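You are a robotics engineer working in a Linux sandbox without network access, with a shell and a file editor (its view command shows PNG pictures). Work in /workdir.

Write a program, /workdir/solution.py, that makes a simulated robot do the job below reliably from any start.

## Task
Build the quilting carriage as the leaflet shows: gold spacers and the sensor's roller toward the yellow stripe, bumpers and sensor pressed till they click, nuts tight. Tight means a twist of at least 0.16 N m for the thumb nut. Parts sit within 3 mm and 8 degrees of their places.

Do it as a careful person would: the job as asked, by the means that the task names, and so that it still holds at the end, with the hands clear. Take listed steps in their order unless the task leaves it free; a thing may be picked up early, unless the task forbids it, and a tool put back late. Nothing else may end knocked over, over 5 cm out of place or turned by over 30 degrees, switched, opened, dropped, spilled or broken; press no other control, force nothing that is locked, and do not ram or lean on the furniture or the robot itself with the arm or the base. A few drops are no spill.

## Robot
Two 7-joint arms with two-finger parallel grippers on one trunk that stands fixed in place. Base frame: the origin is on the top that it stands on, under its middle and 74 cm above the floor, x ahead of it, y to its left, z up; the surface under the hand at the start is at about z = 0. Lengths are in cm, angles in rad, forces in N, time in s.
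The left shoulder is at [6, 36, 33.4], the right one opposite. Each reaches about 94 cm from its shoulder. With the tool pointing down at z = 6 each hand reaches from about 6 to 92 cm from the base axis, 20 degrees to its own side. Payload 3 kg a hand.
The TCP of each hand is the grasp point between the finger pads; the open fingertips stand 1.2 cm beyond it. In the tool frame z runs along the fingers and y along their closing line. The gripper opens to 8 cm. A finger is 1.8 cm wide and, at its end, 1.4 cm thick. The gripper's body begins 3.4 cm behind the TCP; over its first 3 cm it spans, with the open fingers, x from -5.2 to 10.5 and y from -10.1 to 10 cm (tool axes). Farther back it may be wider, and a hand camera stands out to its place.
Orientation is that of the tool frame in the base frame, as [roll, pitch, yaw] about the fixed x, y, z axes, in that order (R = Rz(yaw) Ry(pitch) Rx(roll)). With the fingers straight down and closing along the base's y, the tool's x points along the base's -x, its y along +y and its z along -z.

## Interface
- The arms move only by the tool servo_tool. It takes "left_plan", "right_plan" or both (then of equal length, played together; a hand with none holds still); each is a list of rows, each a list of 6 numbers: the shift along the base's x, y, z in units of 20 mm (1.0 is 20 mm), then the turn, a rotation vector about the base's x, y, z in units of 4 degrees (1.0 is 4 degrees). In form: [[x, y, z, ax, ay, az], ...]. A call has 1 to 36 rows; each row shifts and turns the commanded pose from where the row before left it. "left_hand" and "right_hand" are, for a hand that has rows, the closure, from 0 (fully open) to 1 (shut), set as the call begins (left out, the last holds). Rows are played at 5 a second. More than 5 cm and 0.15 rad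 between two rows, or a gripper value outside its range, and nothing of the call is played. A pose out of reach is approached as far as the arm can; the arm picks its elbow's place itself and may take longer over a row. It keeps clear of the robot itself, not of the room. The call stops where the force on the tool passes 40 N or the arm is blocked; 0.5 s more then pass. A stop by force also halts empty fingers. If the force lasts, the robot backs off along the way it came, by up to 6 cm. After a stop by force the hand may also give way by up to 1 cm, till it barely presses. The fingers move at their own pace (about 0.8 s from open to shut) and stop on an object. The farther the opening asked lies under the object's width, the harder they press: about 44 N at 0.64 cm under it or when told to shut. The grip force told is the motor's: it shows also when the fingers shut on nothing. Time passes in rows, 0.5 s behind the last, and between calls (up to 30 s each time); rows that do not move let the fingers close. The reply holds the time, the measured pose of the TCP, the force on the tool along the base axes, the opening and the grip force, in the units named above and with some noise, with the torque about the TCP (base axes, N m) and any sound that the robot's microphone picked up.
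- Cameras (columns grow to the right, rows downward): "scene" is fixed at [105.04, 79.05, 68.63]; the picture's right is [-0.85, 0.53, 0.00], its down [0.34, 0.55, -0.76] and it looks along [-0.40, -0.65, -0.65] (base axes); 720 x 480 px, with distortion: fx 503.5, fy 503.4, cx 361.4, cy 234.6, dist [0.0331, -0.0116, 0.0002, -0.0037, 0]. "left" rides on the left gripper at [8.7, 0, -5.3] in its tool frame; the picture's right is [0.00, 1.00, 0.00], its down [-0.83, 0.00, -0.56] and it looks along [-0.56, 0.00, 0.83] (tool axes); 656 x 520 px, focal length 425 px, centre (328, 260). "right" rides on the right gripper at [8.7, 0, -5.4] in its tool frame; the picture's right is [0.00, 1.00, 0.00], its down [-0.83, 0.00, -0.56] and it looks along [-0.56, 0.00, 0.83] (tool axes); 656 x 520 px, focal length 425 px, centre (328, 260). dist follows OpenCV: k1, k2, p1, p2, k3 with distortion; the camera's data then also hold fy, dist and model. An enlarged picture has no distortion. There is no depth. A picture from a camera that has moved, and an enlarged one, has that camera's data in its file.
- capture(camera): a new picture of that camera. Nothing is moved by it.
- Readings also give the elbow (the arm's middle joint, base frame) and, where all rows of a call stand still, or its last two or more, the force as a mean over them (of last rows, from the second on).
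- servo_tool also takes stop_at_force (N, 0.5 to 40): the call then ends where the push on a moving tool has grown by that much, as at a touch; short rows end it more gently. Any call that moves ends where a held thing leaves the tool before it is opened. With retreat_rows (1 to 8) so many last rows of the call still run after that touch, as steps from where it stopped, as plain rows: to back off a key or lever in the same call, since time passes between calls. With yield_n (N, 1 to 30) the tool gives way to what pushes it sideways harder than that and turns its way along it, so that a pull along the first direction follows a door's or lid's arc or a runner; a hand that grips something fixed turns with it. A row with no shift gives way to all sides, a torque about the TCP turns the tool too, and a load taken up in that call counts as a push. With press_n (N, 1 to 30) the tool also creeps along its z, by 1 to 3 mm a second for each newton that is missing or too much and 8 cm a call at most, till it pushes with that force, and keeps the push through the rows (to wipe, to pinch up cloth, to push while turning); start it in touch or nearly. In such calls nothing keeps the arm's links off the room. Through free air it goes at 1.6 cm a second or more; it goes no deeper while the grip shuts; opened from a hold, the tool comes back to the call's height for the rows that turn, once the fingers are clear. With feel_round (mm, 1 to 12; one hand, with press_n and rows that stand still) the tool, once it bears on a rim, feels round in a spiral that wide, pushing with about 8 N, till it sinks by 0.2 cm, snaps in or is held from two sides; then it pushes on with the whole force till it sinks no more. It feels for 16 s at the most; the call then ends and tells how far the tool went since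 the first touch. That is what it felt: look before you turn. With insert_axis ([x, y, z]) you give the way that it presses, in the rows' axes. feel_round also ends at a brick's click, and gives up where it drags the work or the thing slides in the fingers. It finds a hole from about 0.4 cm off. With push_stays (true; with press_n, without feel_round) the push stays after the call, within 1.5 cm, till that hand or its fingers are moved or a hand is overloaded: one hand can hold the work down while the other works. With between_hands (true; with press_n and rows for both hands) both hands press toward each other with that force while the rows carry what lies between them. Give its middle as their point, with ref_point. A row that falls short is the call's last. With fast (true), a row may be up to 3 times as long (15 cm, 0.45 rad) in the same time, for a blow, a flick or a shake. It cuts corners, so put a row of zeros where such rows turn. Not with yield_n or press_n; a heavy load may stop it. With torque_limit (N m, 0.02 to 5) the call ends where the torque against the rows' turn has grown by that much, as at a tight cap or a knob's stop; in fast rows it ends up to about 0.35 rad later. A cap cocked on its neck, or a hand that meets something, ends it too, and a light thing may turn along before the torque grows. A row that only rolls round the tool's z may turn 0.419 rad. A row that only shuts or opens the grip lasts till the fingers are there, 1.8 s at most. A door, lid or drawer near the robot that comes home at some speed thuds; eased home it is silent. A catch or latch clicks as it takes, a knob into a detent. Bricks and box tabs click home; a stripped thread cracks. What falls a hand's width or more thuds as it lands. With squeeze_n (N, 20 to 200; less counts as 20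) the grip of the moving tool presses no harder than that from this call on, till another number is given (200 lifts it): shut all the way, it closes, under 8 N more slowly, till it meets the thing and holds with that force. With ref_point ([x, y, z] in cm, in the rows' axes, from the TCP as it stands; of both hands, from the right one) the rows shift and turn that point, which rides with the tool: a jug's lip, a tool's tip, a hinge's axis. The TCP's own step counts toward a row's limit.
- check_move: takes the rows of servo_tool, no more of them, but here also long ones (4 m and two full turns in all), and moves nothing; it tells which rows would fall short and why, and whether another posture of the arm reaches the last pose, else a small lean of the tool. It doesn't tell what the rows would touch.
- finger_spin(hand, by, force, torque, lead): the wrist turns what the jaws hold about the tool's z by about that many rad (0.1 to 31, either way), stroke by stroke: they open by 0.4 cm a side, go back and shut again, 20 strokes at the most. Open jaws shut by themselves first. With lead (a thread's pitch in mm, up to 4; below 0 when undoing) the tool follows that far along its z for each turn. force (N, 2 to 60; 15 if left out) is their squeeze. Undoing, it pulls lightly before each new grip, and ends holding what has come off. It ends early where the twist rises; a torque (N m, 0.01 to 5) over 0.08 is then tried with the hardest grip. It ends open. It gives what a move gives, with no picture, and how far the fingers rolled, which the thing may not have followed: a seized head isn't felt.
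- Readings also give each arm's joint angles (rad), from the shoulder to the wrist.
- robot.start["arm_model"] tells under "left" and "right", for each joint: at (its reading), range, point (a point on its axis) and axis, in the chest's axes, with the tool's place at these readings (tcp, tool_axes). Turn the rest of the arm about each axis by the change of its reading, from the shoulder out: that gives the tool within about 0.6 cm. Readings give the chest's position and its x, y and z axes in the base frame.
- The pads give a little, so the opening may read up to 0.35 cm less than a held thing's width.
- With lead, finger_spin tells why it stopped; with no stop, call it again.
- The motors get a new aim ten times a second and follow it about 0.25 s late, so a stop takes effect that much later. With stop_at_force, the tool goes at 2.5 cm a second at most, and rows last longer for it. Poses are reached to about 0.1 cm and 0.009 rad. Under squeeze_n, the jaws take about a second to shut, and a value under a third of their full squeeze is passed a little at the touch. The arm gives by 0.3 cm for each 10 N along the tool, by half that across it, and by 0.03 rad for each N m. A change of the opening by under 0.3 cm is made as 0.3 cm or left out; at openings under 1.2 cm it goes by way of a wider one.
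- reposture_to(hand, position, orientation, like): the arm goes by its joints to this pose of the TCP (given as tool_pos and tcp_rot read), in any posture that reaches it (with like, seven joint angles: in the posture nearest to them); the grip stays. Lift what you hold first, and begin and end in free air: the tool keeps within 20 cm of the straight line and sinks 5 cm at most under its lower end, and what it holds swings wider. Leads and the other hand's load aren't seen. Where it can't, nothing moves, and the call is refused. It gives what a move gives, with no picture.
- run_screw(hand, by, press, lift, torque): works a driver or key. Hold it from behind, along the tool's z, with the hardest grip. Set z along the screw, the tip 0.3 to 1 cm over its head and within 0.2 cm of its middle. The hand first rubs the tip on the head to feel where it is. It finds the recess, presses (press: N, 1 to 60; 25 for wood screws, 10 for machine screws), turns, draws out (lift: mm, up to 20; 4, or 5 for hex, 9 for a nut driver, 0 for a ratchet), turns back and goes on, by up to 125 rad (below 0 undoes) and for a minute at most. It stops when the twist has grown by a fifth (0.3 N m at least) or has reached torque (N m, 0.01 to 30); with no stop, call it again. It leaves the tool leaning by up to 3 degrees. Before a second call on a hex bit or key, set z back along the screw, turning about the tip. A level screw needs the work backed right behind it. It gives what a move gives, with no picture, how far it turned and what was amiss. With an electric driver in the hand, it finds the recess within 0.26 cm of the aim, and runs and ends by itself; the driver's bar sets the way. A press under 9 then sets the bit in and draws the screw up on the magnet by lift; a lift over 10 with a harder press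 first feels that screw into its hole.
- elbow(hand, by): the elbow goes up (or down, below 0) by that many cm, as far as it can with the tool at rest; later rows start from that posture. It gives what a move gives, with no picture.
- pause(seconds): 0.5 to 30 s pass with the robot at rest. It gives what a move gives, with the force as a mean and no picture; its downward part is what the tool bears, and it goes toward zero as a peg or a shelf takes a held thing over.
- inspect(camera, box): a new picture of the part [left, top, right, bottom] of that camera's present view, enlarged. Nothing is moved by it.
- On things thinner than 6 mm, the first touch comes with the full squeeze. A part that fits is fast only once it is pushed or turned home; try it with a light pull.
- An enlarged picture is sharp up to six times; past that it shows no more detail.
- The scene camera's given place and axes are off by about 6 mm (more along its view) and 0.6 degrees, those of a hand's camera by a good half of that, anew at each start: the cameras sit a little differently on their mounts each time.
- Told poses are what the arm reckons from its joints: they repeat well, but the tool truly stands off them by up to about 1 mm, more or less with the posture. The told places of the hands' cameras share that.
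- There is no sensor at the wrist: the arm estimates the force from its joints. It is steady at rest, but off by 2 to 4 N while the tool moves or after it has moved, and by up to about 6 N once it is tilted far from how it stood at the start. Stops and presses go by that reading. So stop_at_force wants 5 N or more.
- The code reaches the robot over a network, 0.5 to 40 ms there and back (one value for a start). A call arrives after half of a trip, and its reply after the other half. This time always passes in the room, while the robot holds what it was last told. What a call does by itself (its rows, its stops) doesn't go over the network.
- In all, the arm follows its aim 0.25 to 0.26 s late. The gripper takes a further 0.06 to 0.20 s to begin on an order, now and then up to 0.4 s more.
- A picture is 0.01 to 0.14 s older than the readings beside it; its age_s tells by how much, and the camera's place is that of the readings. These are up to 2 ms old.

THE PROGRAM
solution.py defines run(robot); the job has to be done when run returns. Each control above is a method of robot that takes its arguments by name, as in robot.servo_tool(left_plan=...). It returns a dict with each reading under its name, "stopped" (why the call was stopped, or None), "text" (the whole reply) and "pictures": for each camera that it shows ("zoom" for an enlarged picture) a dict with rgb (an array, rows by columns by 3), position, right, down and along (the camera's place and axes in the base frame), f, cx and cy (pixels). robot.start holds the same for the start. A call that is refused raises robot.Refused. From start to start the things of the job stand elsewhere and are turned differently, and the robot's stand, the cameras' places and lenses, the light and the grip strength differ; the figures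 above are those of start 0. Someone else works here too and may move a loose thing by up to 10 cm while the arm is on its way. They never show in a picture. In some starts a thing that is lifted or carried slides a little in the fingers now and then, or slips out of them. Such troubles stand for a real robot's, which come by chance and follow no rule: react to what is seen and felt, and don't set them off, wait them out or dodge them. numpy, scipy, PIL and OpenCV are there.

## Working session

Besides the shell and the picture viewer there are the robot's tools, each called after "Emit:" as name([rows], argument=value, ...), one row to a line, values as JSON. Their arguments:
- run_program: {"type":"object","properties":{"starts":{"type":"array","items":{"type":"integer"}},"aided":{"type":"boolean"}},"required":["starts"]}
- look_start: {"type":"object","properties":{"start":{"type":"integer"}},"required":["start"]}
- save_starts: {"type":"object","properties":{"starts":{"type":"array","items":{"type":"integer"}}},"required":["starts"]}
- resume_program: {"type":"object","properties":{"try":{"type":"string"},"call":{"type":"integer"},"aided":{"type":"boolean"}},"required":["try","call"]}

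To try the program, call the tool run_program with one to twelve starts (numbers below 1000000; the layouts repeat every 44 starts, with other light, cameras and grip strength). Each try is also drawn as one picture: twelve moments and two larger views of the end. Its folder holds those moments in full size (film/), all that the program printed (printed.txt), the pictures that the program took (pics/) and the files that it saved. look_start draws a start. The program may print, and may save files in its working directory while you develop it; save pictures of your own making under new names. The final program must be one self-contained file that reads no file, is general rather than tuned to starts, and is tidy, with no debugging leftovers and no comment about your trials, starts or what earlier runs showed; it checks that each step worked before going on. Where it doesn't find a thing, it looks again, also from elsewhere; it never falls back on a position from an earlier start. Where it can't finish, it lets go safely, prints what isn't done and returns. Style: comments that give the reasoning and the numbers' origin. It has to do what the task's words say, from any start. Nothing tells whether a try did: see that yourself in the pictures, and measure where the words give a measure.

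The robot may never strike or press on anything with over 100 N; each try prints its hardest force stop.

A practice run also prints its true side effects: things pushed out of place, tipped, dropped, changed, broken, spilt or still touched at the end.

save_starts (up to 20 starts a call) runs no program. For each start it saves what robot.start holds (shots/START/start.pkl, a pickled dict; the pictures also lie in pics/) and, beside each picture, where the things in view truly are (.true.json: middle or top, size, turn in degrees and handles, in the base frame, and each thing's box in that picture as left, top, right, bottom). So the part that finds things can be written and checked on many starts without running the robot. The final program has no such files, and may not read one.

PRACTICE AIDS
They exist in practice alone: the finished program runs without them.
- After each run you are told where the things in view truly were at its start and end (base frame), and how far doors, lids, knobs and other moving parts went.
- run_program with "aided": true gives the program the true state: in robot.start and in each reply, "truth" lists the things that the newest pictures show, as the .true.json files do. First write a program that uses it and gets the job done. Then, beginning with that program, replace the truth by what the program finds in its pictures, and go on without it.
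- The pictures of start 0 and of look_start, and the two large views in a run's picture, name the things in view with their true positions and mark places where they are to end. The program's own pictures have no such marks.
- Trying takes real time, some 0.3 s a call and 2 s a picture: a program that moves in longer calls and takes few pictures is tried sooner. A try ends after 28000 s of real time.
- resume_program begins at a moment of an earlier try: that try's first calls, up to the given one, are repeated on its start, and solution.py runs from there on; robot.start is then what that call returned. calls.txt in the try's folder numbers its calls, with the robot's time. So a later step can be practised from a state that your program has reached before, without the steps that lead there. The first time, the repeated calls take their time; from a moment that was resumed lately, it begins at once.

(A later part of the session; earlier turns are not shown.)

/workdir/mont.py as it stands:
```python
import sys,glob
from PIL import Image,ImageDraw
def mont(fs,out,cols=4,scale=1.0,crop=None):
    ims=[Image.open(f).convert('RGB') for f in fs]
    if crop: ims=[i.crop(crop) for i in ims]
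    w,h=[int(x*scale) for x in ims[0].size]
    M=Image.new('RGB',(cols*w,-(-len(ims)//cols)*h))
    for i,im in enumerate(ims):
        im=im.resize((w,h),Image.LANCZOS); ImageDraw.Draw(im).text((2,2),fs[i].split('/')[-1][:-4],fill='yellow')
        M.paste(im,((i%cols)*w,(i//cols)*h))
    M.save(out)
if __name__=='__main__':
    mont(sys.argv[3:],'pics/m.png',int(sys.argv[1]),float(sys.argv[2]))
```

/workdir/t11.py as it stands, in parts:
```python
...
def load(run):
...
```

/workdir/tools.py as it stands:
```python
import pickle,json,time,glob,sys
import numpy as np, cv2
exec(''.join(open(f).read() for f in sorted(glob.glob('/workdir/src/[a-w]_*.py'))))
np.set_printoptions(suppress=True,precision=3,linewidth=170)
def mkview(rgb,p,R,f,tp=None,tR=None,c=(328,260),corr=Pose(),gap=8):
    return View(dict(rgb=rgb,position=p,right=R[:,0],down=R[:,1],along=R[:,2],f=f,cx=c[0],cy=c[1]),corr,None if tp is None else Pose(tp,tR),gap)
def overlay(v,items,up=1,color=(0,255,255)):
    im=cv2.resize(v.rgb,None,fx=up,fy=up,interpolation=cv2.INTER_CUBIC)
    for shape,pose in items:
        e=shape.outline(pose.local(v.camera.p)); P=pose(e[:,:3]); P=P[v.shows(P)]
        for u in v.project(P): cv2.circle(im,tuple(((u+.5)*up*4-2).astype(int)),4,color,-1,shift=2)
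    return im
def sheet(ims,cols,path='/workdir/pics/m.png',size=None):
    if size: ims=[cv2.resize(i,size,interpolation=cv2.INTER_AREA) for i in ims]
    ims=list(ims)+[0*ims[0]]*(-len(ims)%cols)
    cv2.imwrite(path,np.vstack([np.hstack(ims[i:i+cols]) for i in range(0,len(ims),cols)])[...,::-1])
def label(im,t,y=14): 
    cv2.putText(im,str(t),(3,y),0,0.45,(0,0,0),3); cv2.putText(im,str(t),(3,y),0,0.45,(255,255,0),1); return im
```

```bash
cd /workdir && for f in runs/024*/log.txt runs/021*/log.txt; do echo "$f $(awk '/===== sensor/{f=1} /===== bumper/{f=0} f' $f | grep "^grip\|force': 12\|force': 30" | head -3 | sed 's/gap.*sag [-0-9]*//; s/stopped in row.*as much as//; s/{.stop_at_force.://' | tr '\n' '|' | cut -c1-260)"; done | cut -c6-; grep -h "^grip" runs/02[134]*/log.txt | awk '{ if ($2+0.15 < $(NF-4)+0 || $2<0.6) print }' | head -30
```

```text
024_start12/log.txt grip 0.86 [ 0.02  0.01 -0.03] 0.4 alt 0.96 [ 0.08 -0.   -0.17] 6.0|   l 6  12} [57.2  13.07  2.69] miss [0.07 0.07 0.02]   |   l 16  30} [57.16 13.06  2.45] miss [0.03 0.06 1.93]    snap|
024_start2/log.txt grip 0.2 [0.05 0.04 0.01] 1.0 alt 0.9 [0.   0.05 0.65] 2.3|   l 6  12} [56.09 13.82  3.37] miss [0.11 0.04 0.02]   |   l 16  30} [56.01 13.83  3.09] miss [0.03 0.05 1.89]    snap|
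024_start4/log.txt grip 0.87 [ 0.03 -0.   -0.01] 0.4 alt 0.97 [-0.29  0.01  0.27] 0.5|   l 6  12} [57.26 13.1   2.62] miss [ 0.    0.01 -0.05]   |   l 16  30} [57.2  13.1   2.42] miss [-0.06  0.01  1.9 ]    snap|
024_start47/log.txt grip 0.89 [-0.    0.06 -0.01] 0.5 alt 0.94 [ 0.03  0.04 -0.08] 4.8|   l 6  12} [57.62 15.51  2.64] miss [ 0.03  0.04 -0.02]   |   l 16  30} [57.65 15.5   2.46] miss [0.06 0.03 1.95]   w snap|
024_start5/log.txt grip 0.83 [-0.01  0.03 -0.04] 0.9 alt 0.89 [-0.11  0.    0.06] 3.3|   l 6  12} [56.21 15.82  2.63] miss [ 0.07 -0.   -0.05]   |   l 16  30} [56.14 15.83  2.47] miss [-0.    0.01  1.94]    snap|
024_start51/log.txt grip 0.83 [-0.02  0.03 -0.03] 0.3 alt 0.9 [-0.19 -0.01  0.12] 2.6|   l 6  12} [56.13 14.05  2.64] miss [ 0.04  0.02 -0.06]   |   l 16  30} [56.07 14.04  2.48] miss [-0.02  0.01  1.93]    snap|
024_start55/log.txt grip 0.81 [ 0.02 -0.02 -0.01] 0.2 alt 0.92 [ 0.   -0.03 -0.03] 3.8|   l 6  12} [56.11 13.92  2.63] miss [ 0.05  0.   -0.04]   |   l 16  30} [56.08 13.95  2.47] miss [0.02 0.03 1.95]    snap|
024_start6/log.txt grip 0.87 [ 0.04 -0.05 -0.01] 0.6 alt 0.91 [ 0.07 -0.05 -0.09] 3.9|   l 6  12} [56.68 12.39  2.72] miss [0.03 0.   0.01]   |   l 16  30} [56.68 12.4   2.5 ] miss [0.03 0.01 1.94]   w snap|
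024_start60/log.txt grip 0.41 [ 0.09 -0.05  0.01] 1.0 alt 0.91 [-0.33 -0.03  0.48] 0.4|   l 6  12} [41.75 -1.75  3.38] miss [ 0.09 -0.07  0.28]   |   l 16  30} [41.94 -1.92  3.15] miss [ 0.28 -0.24  2.2 ]    |
024_start64/log.txt grip 0.83 [ 0.07 -0.05 -0.02] 1.2 alt 0.92 [ 0.13 -0.05 -0.07] 3.8|   l 6  12} [56.15 13.98  2.68] miss [ 0.01 -0.04 -0.01]   |   l 16  30} [56.13 14.05  2.48] miss [-0.01  0.03  1.94]    snap|
024_start86/log.txt grip 0.88 [-0.09 -0.05  0.02] 2.3 alt 0.9 [-0.14 -0.03  0.06] 2.4|   l 6  12} [44.39 -1.27  3.16] miss [-0.02 -0.03  0.46]   |   l 16  30} [44.48 -1.33  2.43] miss [ 0.07 -0.09  1.88]    snap|
024_start9/log.txt grip 0.87 [ 0.07  0.07 -0.02] 0.1 alt 0.9 [-0.08  0.03  0.1 ] 2.8|   l 6  12} [57.66 12.06  2.61] miss [ 0.01 -0.02 -0.07]   |   l 16  30} [57.66 12.1   2.47] miss [0.01 0.02 1.94]   w snap|
021_start11/log.txt grip 0.88 [-0.02 -0.08 -0.01] 0.2 alt 0.92 [-0.31 -0.03  0.21] 3.5|   l 6  12} [55.91 13.96  2.69] miss [ 0.05  0.   -0.04]   |   l 16  30} [55.85 14.    2.51] miss [-0.01  0.04  1.93]    snap|
021_start20/log.txt grip 0.8 [ 0.01  0.02 -0.02] 0.6 alt 0.84 [ 0.04  0.02 -0.06] 0.5|   l 6  12} [56.16 14.    2.69] miss [ 0.05 -0.02  0.03]   |   l 16  30} [56.09 13.97  2.44] miss [-0.02 -0.05  1.93]    snap|
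021_start25/log.txt grip 0.87 [-0.07 -0.07  0.02] 0.5 alt 0.91 [-0.17 -0.03  0.11] 1.3|   l 6  12} [55.97 15.01  2.8 ] miss [0.15 0.03 0.05]   |   l 16  30} [55.92 15.02  2.48] miss [0.1  0.04 1.88]    snap|
021_start3/log.txt grip 0.86 [-0.06 -0.05 -0.02] 0.7 alt 0.89 [-0.27  0.02  0.14] 3.4|   l 6  12} [57.75 15.49  2.74] miss [0.07 0.03 0.06]   |   l 16  30} [57.69 15.51  2.42] miss [0.01 0.05 1.89]    snap|
021_start32/log.txt grip 0.84 [ 0.01  0.02 -0.04] 0.2 alt 0.91 [-0.13 -0.01  0.07] 2.7|   l 6  12} [56.19 14.06  2.74] miss [0.04 0.04 0.03]   |   l 16  30} [56.15 14.01  2.51] miss [-0.   -0.01  1.95]   w snap|
021_start42/log.txt grip 0.75 [ 0.03 -0.08 -0.02] 0.8 alt 0.88 [ 0.08 -0.07 -0.11] 4.7|   l 6  12} [44.62 -1.43  2.71] miss [ 0.04 -0.04  0.  ]   |   l 16  30} [44.59 -1.4   2.47] miss [ 0.01 -0.01  1.91]    snap|
021_start44/log.txt grip 0.86 [-0.06 -0.05 -0.03] 0.8 alt 0.9 [-0.07 -0.04 -0.13] 6.5|   l 6  12} [55.96 14.04  2.76] miss [0.05 0.01 0.11]   |   l 16  30} [55.9  14.05  2.44] miss [-0.01  0.02  1.94]    snap|
021_start7/log.txt grip 0.8 [-0.02 -0.01 -0.03] 0.6 alt 0.96 [ 0.04 -0.03 -0.16] 5.6|   l 6  12} [56.24 13.99  2.69] miss [0.13 0.   0.18]   |   l 16  30} [56.08 14.    2.35] miss [-0.03  0.01  1.99]    snap|
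grip 0.42 [ 0.07 -0.01  0.01] 0.8 alt 0.95 [ 0.   -0.02  0.27] 0.2
grip 0.21 [-0.02  0.   -0.01] 0.5 alt 0.91 [ 0.22 -0.06  0.2 ] 1.1
grip 0.73 [-0.09  0.   -0.02] 2.7 alt 0.92 [-0.06  0.02 -0.06] 0.1
grip 0.45 [ 0.02 -0.01  0.  ] 1.4 alt 0.94 [-0.15  0.    0.39] 11.1
grip 0.42 [ 0.09 -0.01  0.01] 3.2 alt 0.7 [-0.02 -0.05  0.2 ] 2.9
grip 0.26 [-0.06  0.01 -0.01] 1.3 alt 0.87 [-0.04 -0.1  -0.17] 0.5
grip 0.59 [-0.08 -0.01 -0.02] 3.3 alt 0.96 [ 0.04 -0.03 -0.16] 1.0
grip 0.24 [-0.03 -0.02 -0.01] 1.5 alt 0.92 [ 0.12 -0.08  0.29] 0.1
grip 0.38 [ 0.11 -0.01  0.01] 4.6 alt 0.86 [0.2  0.01 0.04] 0.2
grip 0.31 [-0.03 -0.03 -0.  ] 0.4 alt 0.8 [0.13 0.04 0.34] 0.4
grip 0.53 [0.14 0.01 0.02] 0.9 alt 0.83 [0.01 0.04 0.15] 0.2
grip 0.36 [0.06 0.02 0.01] 2.5 alt 0.83 [0.12 0.06 0.14] 1.4
grip 0.22 [-0.04 -0.01 -0.01] 2.1 alt 0.96 [0.02 0.04 0.58] 1.9
grip 0.42 [ 0.08 -0.03  0.01] 2.9 alt 0.65 [ 0.22 -0.08  0.04] 1.9
grip 0.22 [ 0. -0.  0.] 0.5 alt 0.78 [ 0.03 -0.02  0.24] 2.6
grip 0.28 [-0.04  0.03 -0.01] 0.1 alt 0.96 [0.07 0.08 0.24] 0.3
grip 0.56 [ 0.1  -0.02  0.03] 6.7 alt 0.98 [-0.03 -0.06  0.22] 1.0
grip 0.44 [ 0.07 -0.04  0.01] 2.3 alt 0.8 [-0.04 -0.05  0.15] 0.3
grip 0.45 [ 0.08 -0.05  0.01] 1.9 alt 0.78 [-0.02 -0.06  0.13] 0.2
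grip 0.38 [ 0.07 -0.04  0.02] 0.4 alt 0.87 [ 0.1  -0.04  0.36] 0.2
grip 0.36 [0.13 0.   0.01] 0.3 alt 0.86 [ 0.06 -0.    0.47] 0.6
grip 0.58 [ 0.11 -0.    0.01] 2.5 alt 0.71 [0.04 0.01 0.17] 2.6
grip 0.65 [-0.04 -0.01 -0.01] 1.9 alt 0.85 [-0.13 -0.01 -0.02] 0.7
grip 0.38 [0.06 0.03 0.01] 2.3 alt 0.76 [ 0.45  0.03 -0.1 ] 1.2
grip 0.52 [-0.02  0.02 -0.01] 0.1 alt 0.68 [ 0.33  0.04 -0.26] 1.3
grip 0.42 [0.08 0.   0.01] 2.9 alt 0.82 [0.17 0.05 0.07] 0.5
grip 0.43 [0.13 0.01 0.02] 3.4 alt 0.81 [0.05 0.02 0.13] 1.2
grip 0.54 [-0.03  0.01  0.  ] 1.4 alt 0.83 [0.21 0.02 0.04] 0.3
grip 0.49 [ 0.06 -0.03  0.  ] 4.0 alt 0.68 [-0.18 -0.05  0.37] 4.1
grip 0.4 [0.12 0.01 0.01] 5.9 alt 0.85 [0.12 0.03 0.11] 1.5
```

```bash
cd /workdir && python3 mont.py 3 0.8 runs/024_start60/v003_look.jpg runs/024_start60/v004_sight.jpg runs/024_start60/v005_look.jpg runs/024_start9/v00[34]*.jpg runs/024_start60/v006_look.jpg; grep -n -B12 -A8 "TROUBLE the left arm fell" runs/024_start51/log.txt | cut -c1-220
```

```text
281-   l 1  [50.56 21.57  5.53] miss [ 0.    0.   -0.01] gap 2.88 q3 0.5 sag 1  
282-   l 4  [50.49 21.59  7.05] miss [-0.07  0.02  0.01] gap 2.88 q3 0.5 sag 1  
283-   l 3  [50.6  21.54 10.56] miss [ 0.04 -0.03  0.02] gap 2.88 q3 0.6 sag 1  
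284-VERIFY round spacer at (-5.5, 7.5) on the plate 0.77 [-0.13  0.07 -0.  ] 0.2 0
285-    [v032]
286-axis 0.91 0.01
287-===== round spacer at (-5.5, -7.5) on the plate 349.6 486
288-   l 7  [38.14  9.83 12.34] miss [0.05 0.04 0.06] gap 2.88 q3 0.7 sag 0  
289-look round spacer 1.34 [40.09  9.91  0.6 ] 0 1
290-    [v033]
291-plan left [40.09  9.91  1.46] -180 0.0 3.2 0.16  None 489
292-   l 4  [38.19  9.76 12.08] miss [-1.9  -0.15  5.62] gap 3.19 q3 0.7 sag 0 stopped in row 2 (left hand): the arm was blocked (forearm on something out 
293:TROUBLE the left arm fell short: stopped in row 2 (left hand): the arm was blocked (forearm on something outside); the commanded pose is now the measured one
294-===== round spacer at (-5.5, -7.5) on the plate 353.0 490
295-   l 2  [38.17  9.92 12.18] miss [0.04 0.01 0.  ] gap 3.19 q3 0.7 sag 0  
296-look round spacer 1.34 [40.08  9.91  0.6 ] 0 1
297-    [v034]
298-plan left [40.08  9.91  1.46] -180 0.0 3.2 0.15  None 493
299-   l 4  [40.02  9.85  6.39] miss [-0.06 -0.06 -0.07] gap 3.19 q3 0.6 sag 1  
300-look round spacer 1.27 [40.06  9.94  0.6 ] 0 1
301-    [v035]
```

View /workdir/pics/m.png

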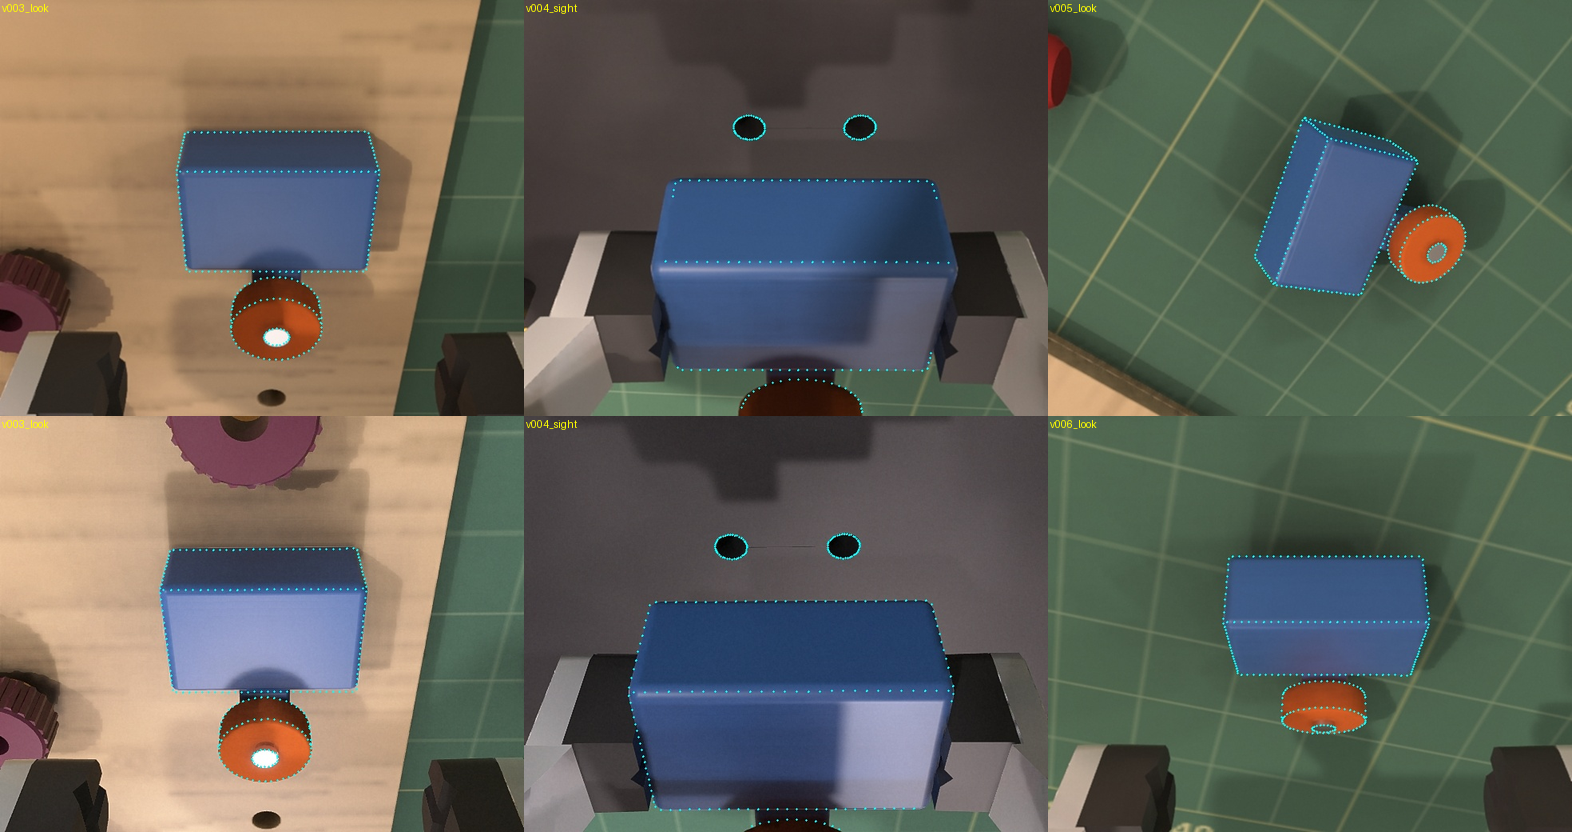

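```bash
cd /workdir && grep -n "leaflet" runs/024_start51/log.txt; sed -n 286,293p runs/024_start51/log.txt | cut -c1-150; grep -n "blocked" runs/024_start51/calls.txt | cut -c1-600; head -5 runs/024_start51/calls.txt | cut -c1-400; ls runs/024_start51 runs/024_start51/film | grep -v "^v0"; grep -l "blocked" runs/*/log.txt
```

```text
37:leaflet 1.83 [36.06 15.49  0.  ] 3.0
615:leaflet 1.93 [35.38 16.53  0.  ] 3.1
axis 0.91 0.01
===== round spacer at (-5.5, -7.5) on the plate 349.6 486
   l 7  [38.14  9.83 12.34] miss [0.05 0.04 0.06] gap 2.88 q3 0.7 sag 0  
look round spacer 1.34 [40.09  9.91  0.6 ] 0 1
    [v033]
plan left [40.09  9.91  1.46] -180 0.0 3.2 0.16  None 489
   l 4  [38.19  9.76 12.08] miss [-1.9  -0.15  5.62] gap 3.19 q3 0.7 sag 0 stopped in row 2 (left hand): the arm was blocked (forearm on something out
TROUBLE the left arm fell short: stopped in row 2 (left hand): the arm was blocked (forearm on something outside); the commanded pose is now the measu
1 0.6 s check_move
2 2.5 s servo_tool
3 4.1 s reposture_to
4 4.1 s check_move
5 6.6 s servo_tool
runs/024_start51:
calls.txt
film
film.png
log.txt
pics
printed.txt
solution.py

runs/024_start51/film:
00_0s.png
01_46s.png
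02_104s.png
03_149s.png
04_210s.png
05_323s.png
06_444s.png
07_687s.png
08_808s.png
09_964s.png
10_1280s.png
11_1528s.png
runs/015_start25/log.txt
runs/024_start51/log.txt
```

```bash
cd /workdir && grep -n -B3 "blocked" runs/015_start25/log.txt | cut -c1-200; python3 - <<'E'
import json,pickle,numpy as np
t=json.load(open(__import__('glob').glob('shots/7/pics/*scene*.true.json')[0]))
for x in (t if isinstance(t,list) else t.get('things',t)):
    if 'leaflet' in str(x): print(x)
E
python3 mont.py 2 1 runs/024_start51/film/05_323s.png runs/024_start51/film/06_444s.png
```

```text
119-    [v011]
120-   l 4  [58.46 -9.75  5.07] miss [0.09 0.01 0.  ] gap 3.09 F [ 1. -0. -0.]  
121-   l 2  [58.32 -9.75  4.4 ] miss [-0.05  0.01  0.03] gap 3.09 F [0. 1. 1.]  
122:   l 6 {'stop_at_force': 6.0} [ 57.69 -10.22   4.42] miss [-0.68 -0.46  1.95] gap 3.09 F [ 2. -0. -1.] stopped in row 6 (left hand): the arm was blocked (upper arm on something o 
--
133-    [v013]
134-   l 3  [58.44 -9.77  5.13] miss [ 0.06 -0.03  0.06] gap 3.2 F [1. 1. 0.]  
135-   l 2  [58.4  -9.75  4.27] miss [ 0.02 -0.01 -0.1 ] gap 3.2 F [ 1. -0.  0.]  
136:   l 6 {'stop_at_force': 6.0} [ 57.67 -10.14   4.3 ] miss [-0.71 -0.4   1.83] gap 3.2 F [ 1. -0. -0.] stopped in row 6 (left hand): the arm was blocked (upper arm on something o 
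--
200-    [v022]
201-   l 3  [58.35 -9.72  5.09] miss [-0.02  0.03  0.02] gap 3.25 F [ 1.  1. -1.]  
202-   l 2  [58.38 -9.75  4.39] miss [0.01 0.   0.02] gap 3.25 F [1. 1. 0.]  
203:   l 6 {'stop_at_force': 6.0} [ 57.75 -10.1    4.43] miss [-0.62 -0.35  1.96] gap 3.25 F [ 1.  0. -1.] stopped in row 6 (left hand): the arm was blocked (upper arm on something o 
--
214-    [v024]
215-   l 3  [58.44 -9.76  5.13] miss [ 0.06 -0.01  0.06] gap 3.25 F [ 1.  1. -0.]  
216-   l 2  [58.36 -9.73  4.36] miss [-0.02  0.02 -0.01] gap 3.25 F [1. 0. 0.]  
217:   l 6 {'stop_at_force': 6.0} [ 57.66 -10.22   4.26] miss [-0.72 -0.47  1.79] gap 3.25 F [1. 2. 0.] stopped in row 6 (left hand): the arm was blocked (upper arm on something o 
--
229-   l 4  [58.27 -9.71  5.14] miss [-0.08  0.05  0.07] gap 3.25 F [1. 1. 0.]  
230-   l 2  [58.37 -9.73  4.3 ] miss [ 0.02  0.03 -0.07] gap 3.25 F [ 1. -1.  0.]  
231-   l 6 {'stop_at_force': 6.0} [58.43 -9.97  2.94] miss [ 0.08 -0.21  0.47] gap 3.25 F [1. 2. 0.]  
232:   l 1  [ 57.68 -10.39   4.27] miss [-0.67 -0.63  1.8 ] gap 1.73 F [ 2.  1. -1.] stopped in row 1 (left hand): the arm was blocked (upper arm on something o 
233-   l 4  [ 57.72 -10.37   5.5 ] miss [-0.63 -0.61  1.83] gap 1.73 F [ 1.  0. -1.]  
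234-   l 6  [58.25 -9.71  3.6 ] miss [-0.1   0.05 -0.07] gap 1.73 F [ 2.  0. -0.]  
235-   l 4  [58.39 -9.88  6.15] miss [ 0.04 -0.12 -0.02] gap 1.73 F [ 0.  0. -1.]  
236:   l 10  [ 60.37 -12.43   8.15] miss [-0.67 -0.33  2.63] gap 1.73 F [ 2. -0. -0.] stopped in row 10 (left hand): the arm was blocked (upper arm on something  
237:TROUBLE the left arm fell short: stopped in row 10 (left hand): the arm was blocked (upper arm on something outside); the commanded pose is now the measured one
--
304-    [v032]
305-   l 3  [ 61.67 -12.3    5.02] miss [-0.06  0.04 -0.05] gap 3.23 F [-0.  0.  0.]  
306-   l 2  [ 61.8  -12.44   4.56] miss [ 0.07 -0.1   0.19] gap 3.23 F [ 0. -1.  0.]  
307:   l 6 {'stop_at_force': 6.0} [ 61.84 -12.79   3.82] miss [ 0.11 -0.45  1.35] gap 3.23 F [ 1. -1.  0.] stopped in row 6 (left hand): the arm was blocked (forearm on something out 
```

View /workdir/pics/m.png

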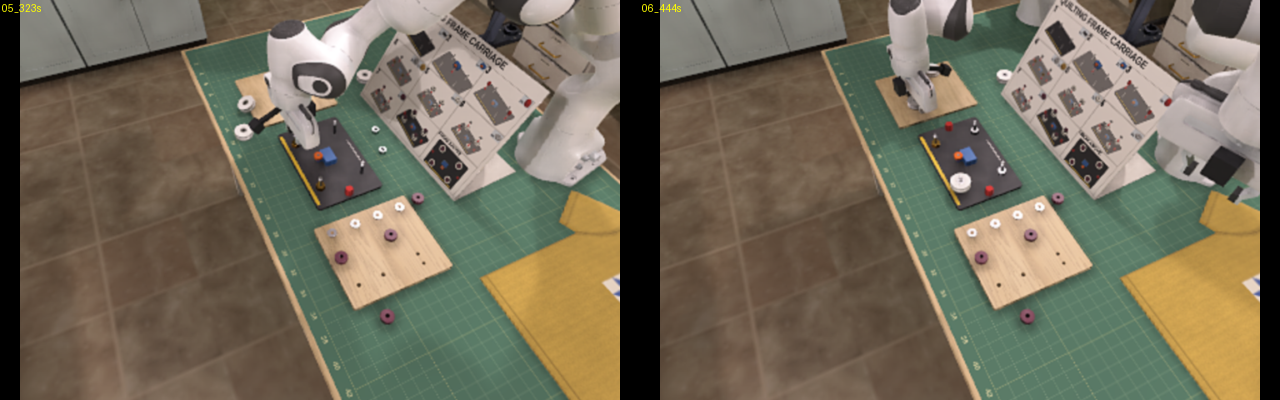

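```bash
cd /workdir && grep "^leaflet" runs/024_start6/log.txt; python3 mont.py 3 0.9 runs/024_start51/film/00_0s.png runs/024_start51/film/01_46s.png runs/024_start51/film/02_104s.png runs/024_start51/film/04_210s.png runs/024_start86/film/0[36]*.png
```

```text
leaflet 1.88 [38.13 11.99  0.  ] 1.4
```

View /workdir/pics/m.png

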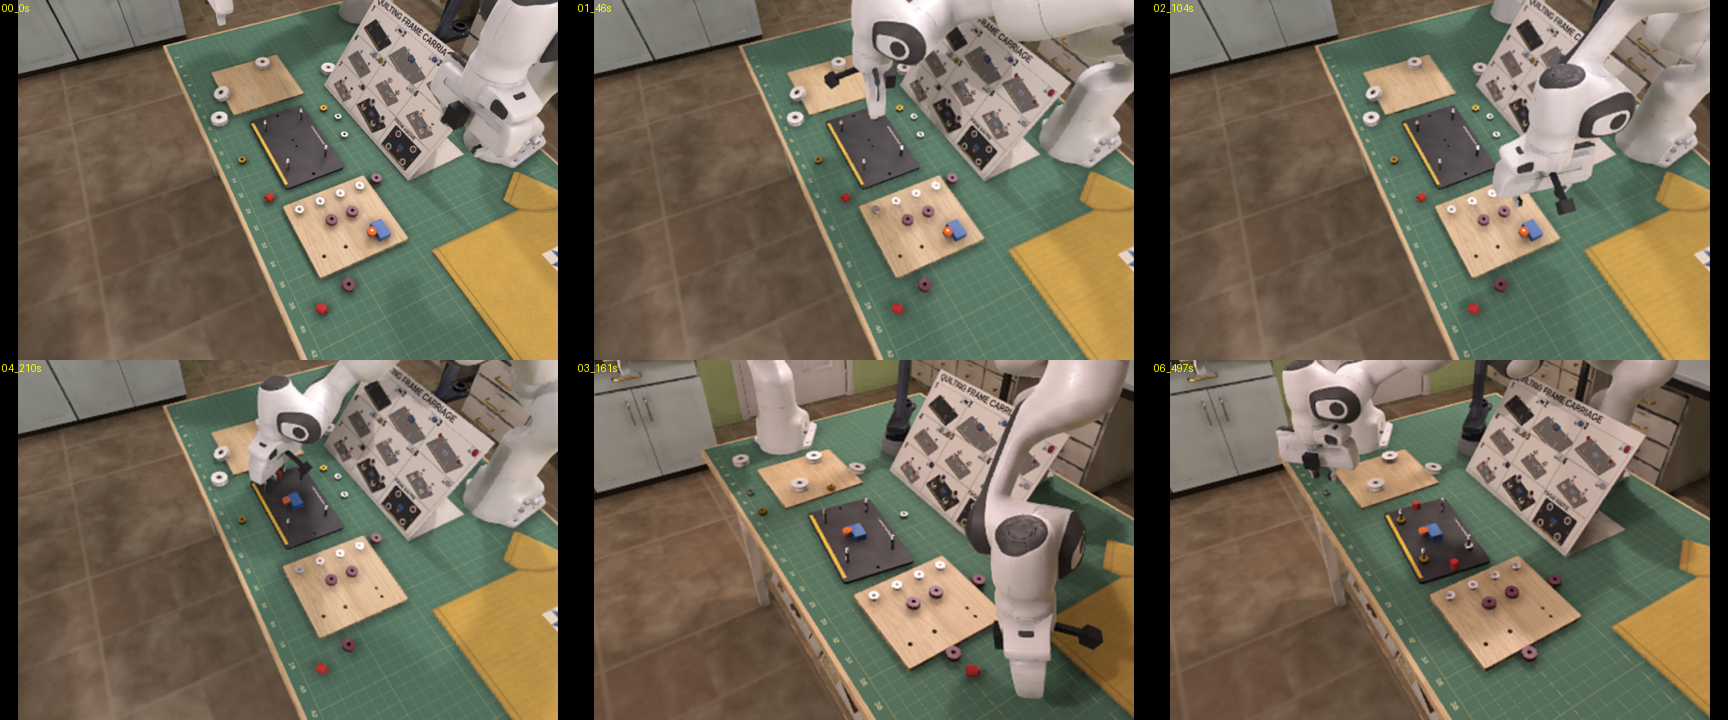

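```bash
cd /workdir && cat t7.py; ls shots | tr '\n' ' '; ls shots/7 shots/7/pics
```

```text
from t6 import *
import tools; tools.log=lambda *a:None
class FakeRobot:
    class Refused(Exception): pass
    def __init__(s,st): s.start=pickle.load(open(f'shots/{st}/start.pkl','rb'))
for st in sys.argv[1:]:
    w,items=loadclose(st); d=pickle.load(open(f'runs/012_start{st}/tour.pkl','rb')); T=[V(v) for v in d['views']]
    w.chart=table_chart(w,2); w.bare=bare_mat(T,w.chart); w.cloth=cloth_map(T,w.chart)
    P=find_parts(T,w)
    arms=[Arm(FakeRobot(st),s) for s in ('left','right')]
    w.parts=[Part(k,locate([a],k,p,w)[1],located=True) for k,p,a,b in items]
    for part in w.parts:
        if part.level and part.kind in (NUT,WASHER,SENSOR) and 0: continue
        slot=[s for s in leaflet_order() if s.kind is part.kind][0]; t=time.time()
        g,l=next(plans(w,part,slot,arms),(None,None))
        print(st,part.kind.name[:6],part.pose.p.round(1),round(part.pose.tilt),'->',g and (g.arm.side,round(g.stance.yaw),g.stance.lean,round(float(g.opening),1),round(float(g.room),2),round(float(g.held.p[2]),2)),l and (l.stance.p.round(1),round(l.stance.yaw),l.stance.lean,round(g.tilt(l.stance.lean)),l.hole is not None),f'{time.time()-t:.1f}s')
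0 1 10 11 12 13 14 15 16 17 18 19 2 20 21 22 23 24 25 26 27 28 29 3 30 31 32 33 34 35 36 37 38 39 4 40 41 42 43 44 45 5 6 7 8 9 shots/7:
pics
start.pkl

shots/7/pics:
000_left.json
000_left.png
000_left.true.json
000_right.json
000_right.png
000_right.true.json
000_scene.json
000_scene.png
000_scene.true.json
```

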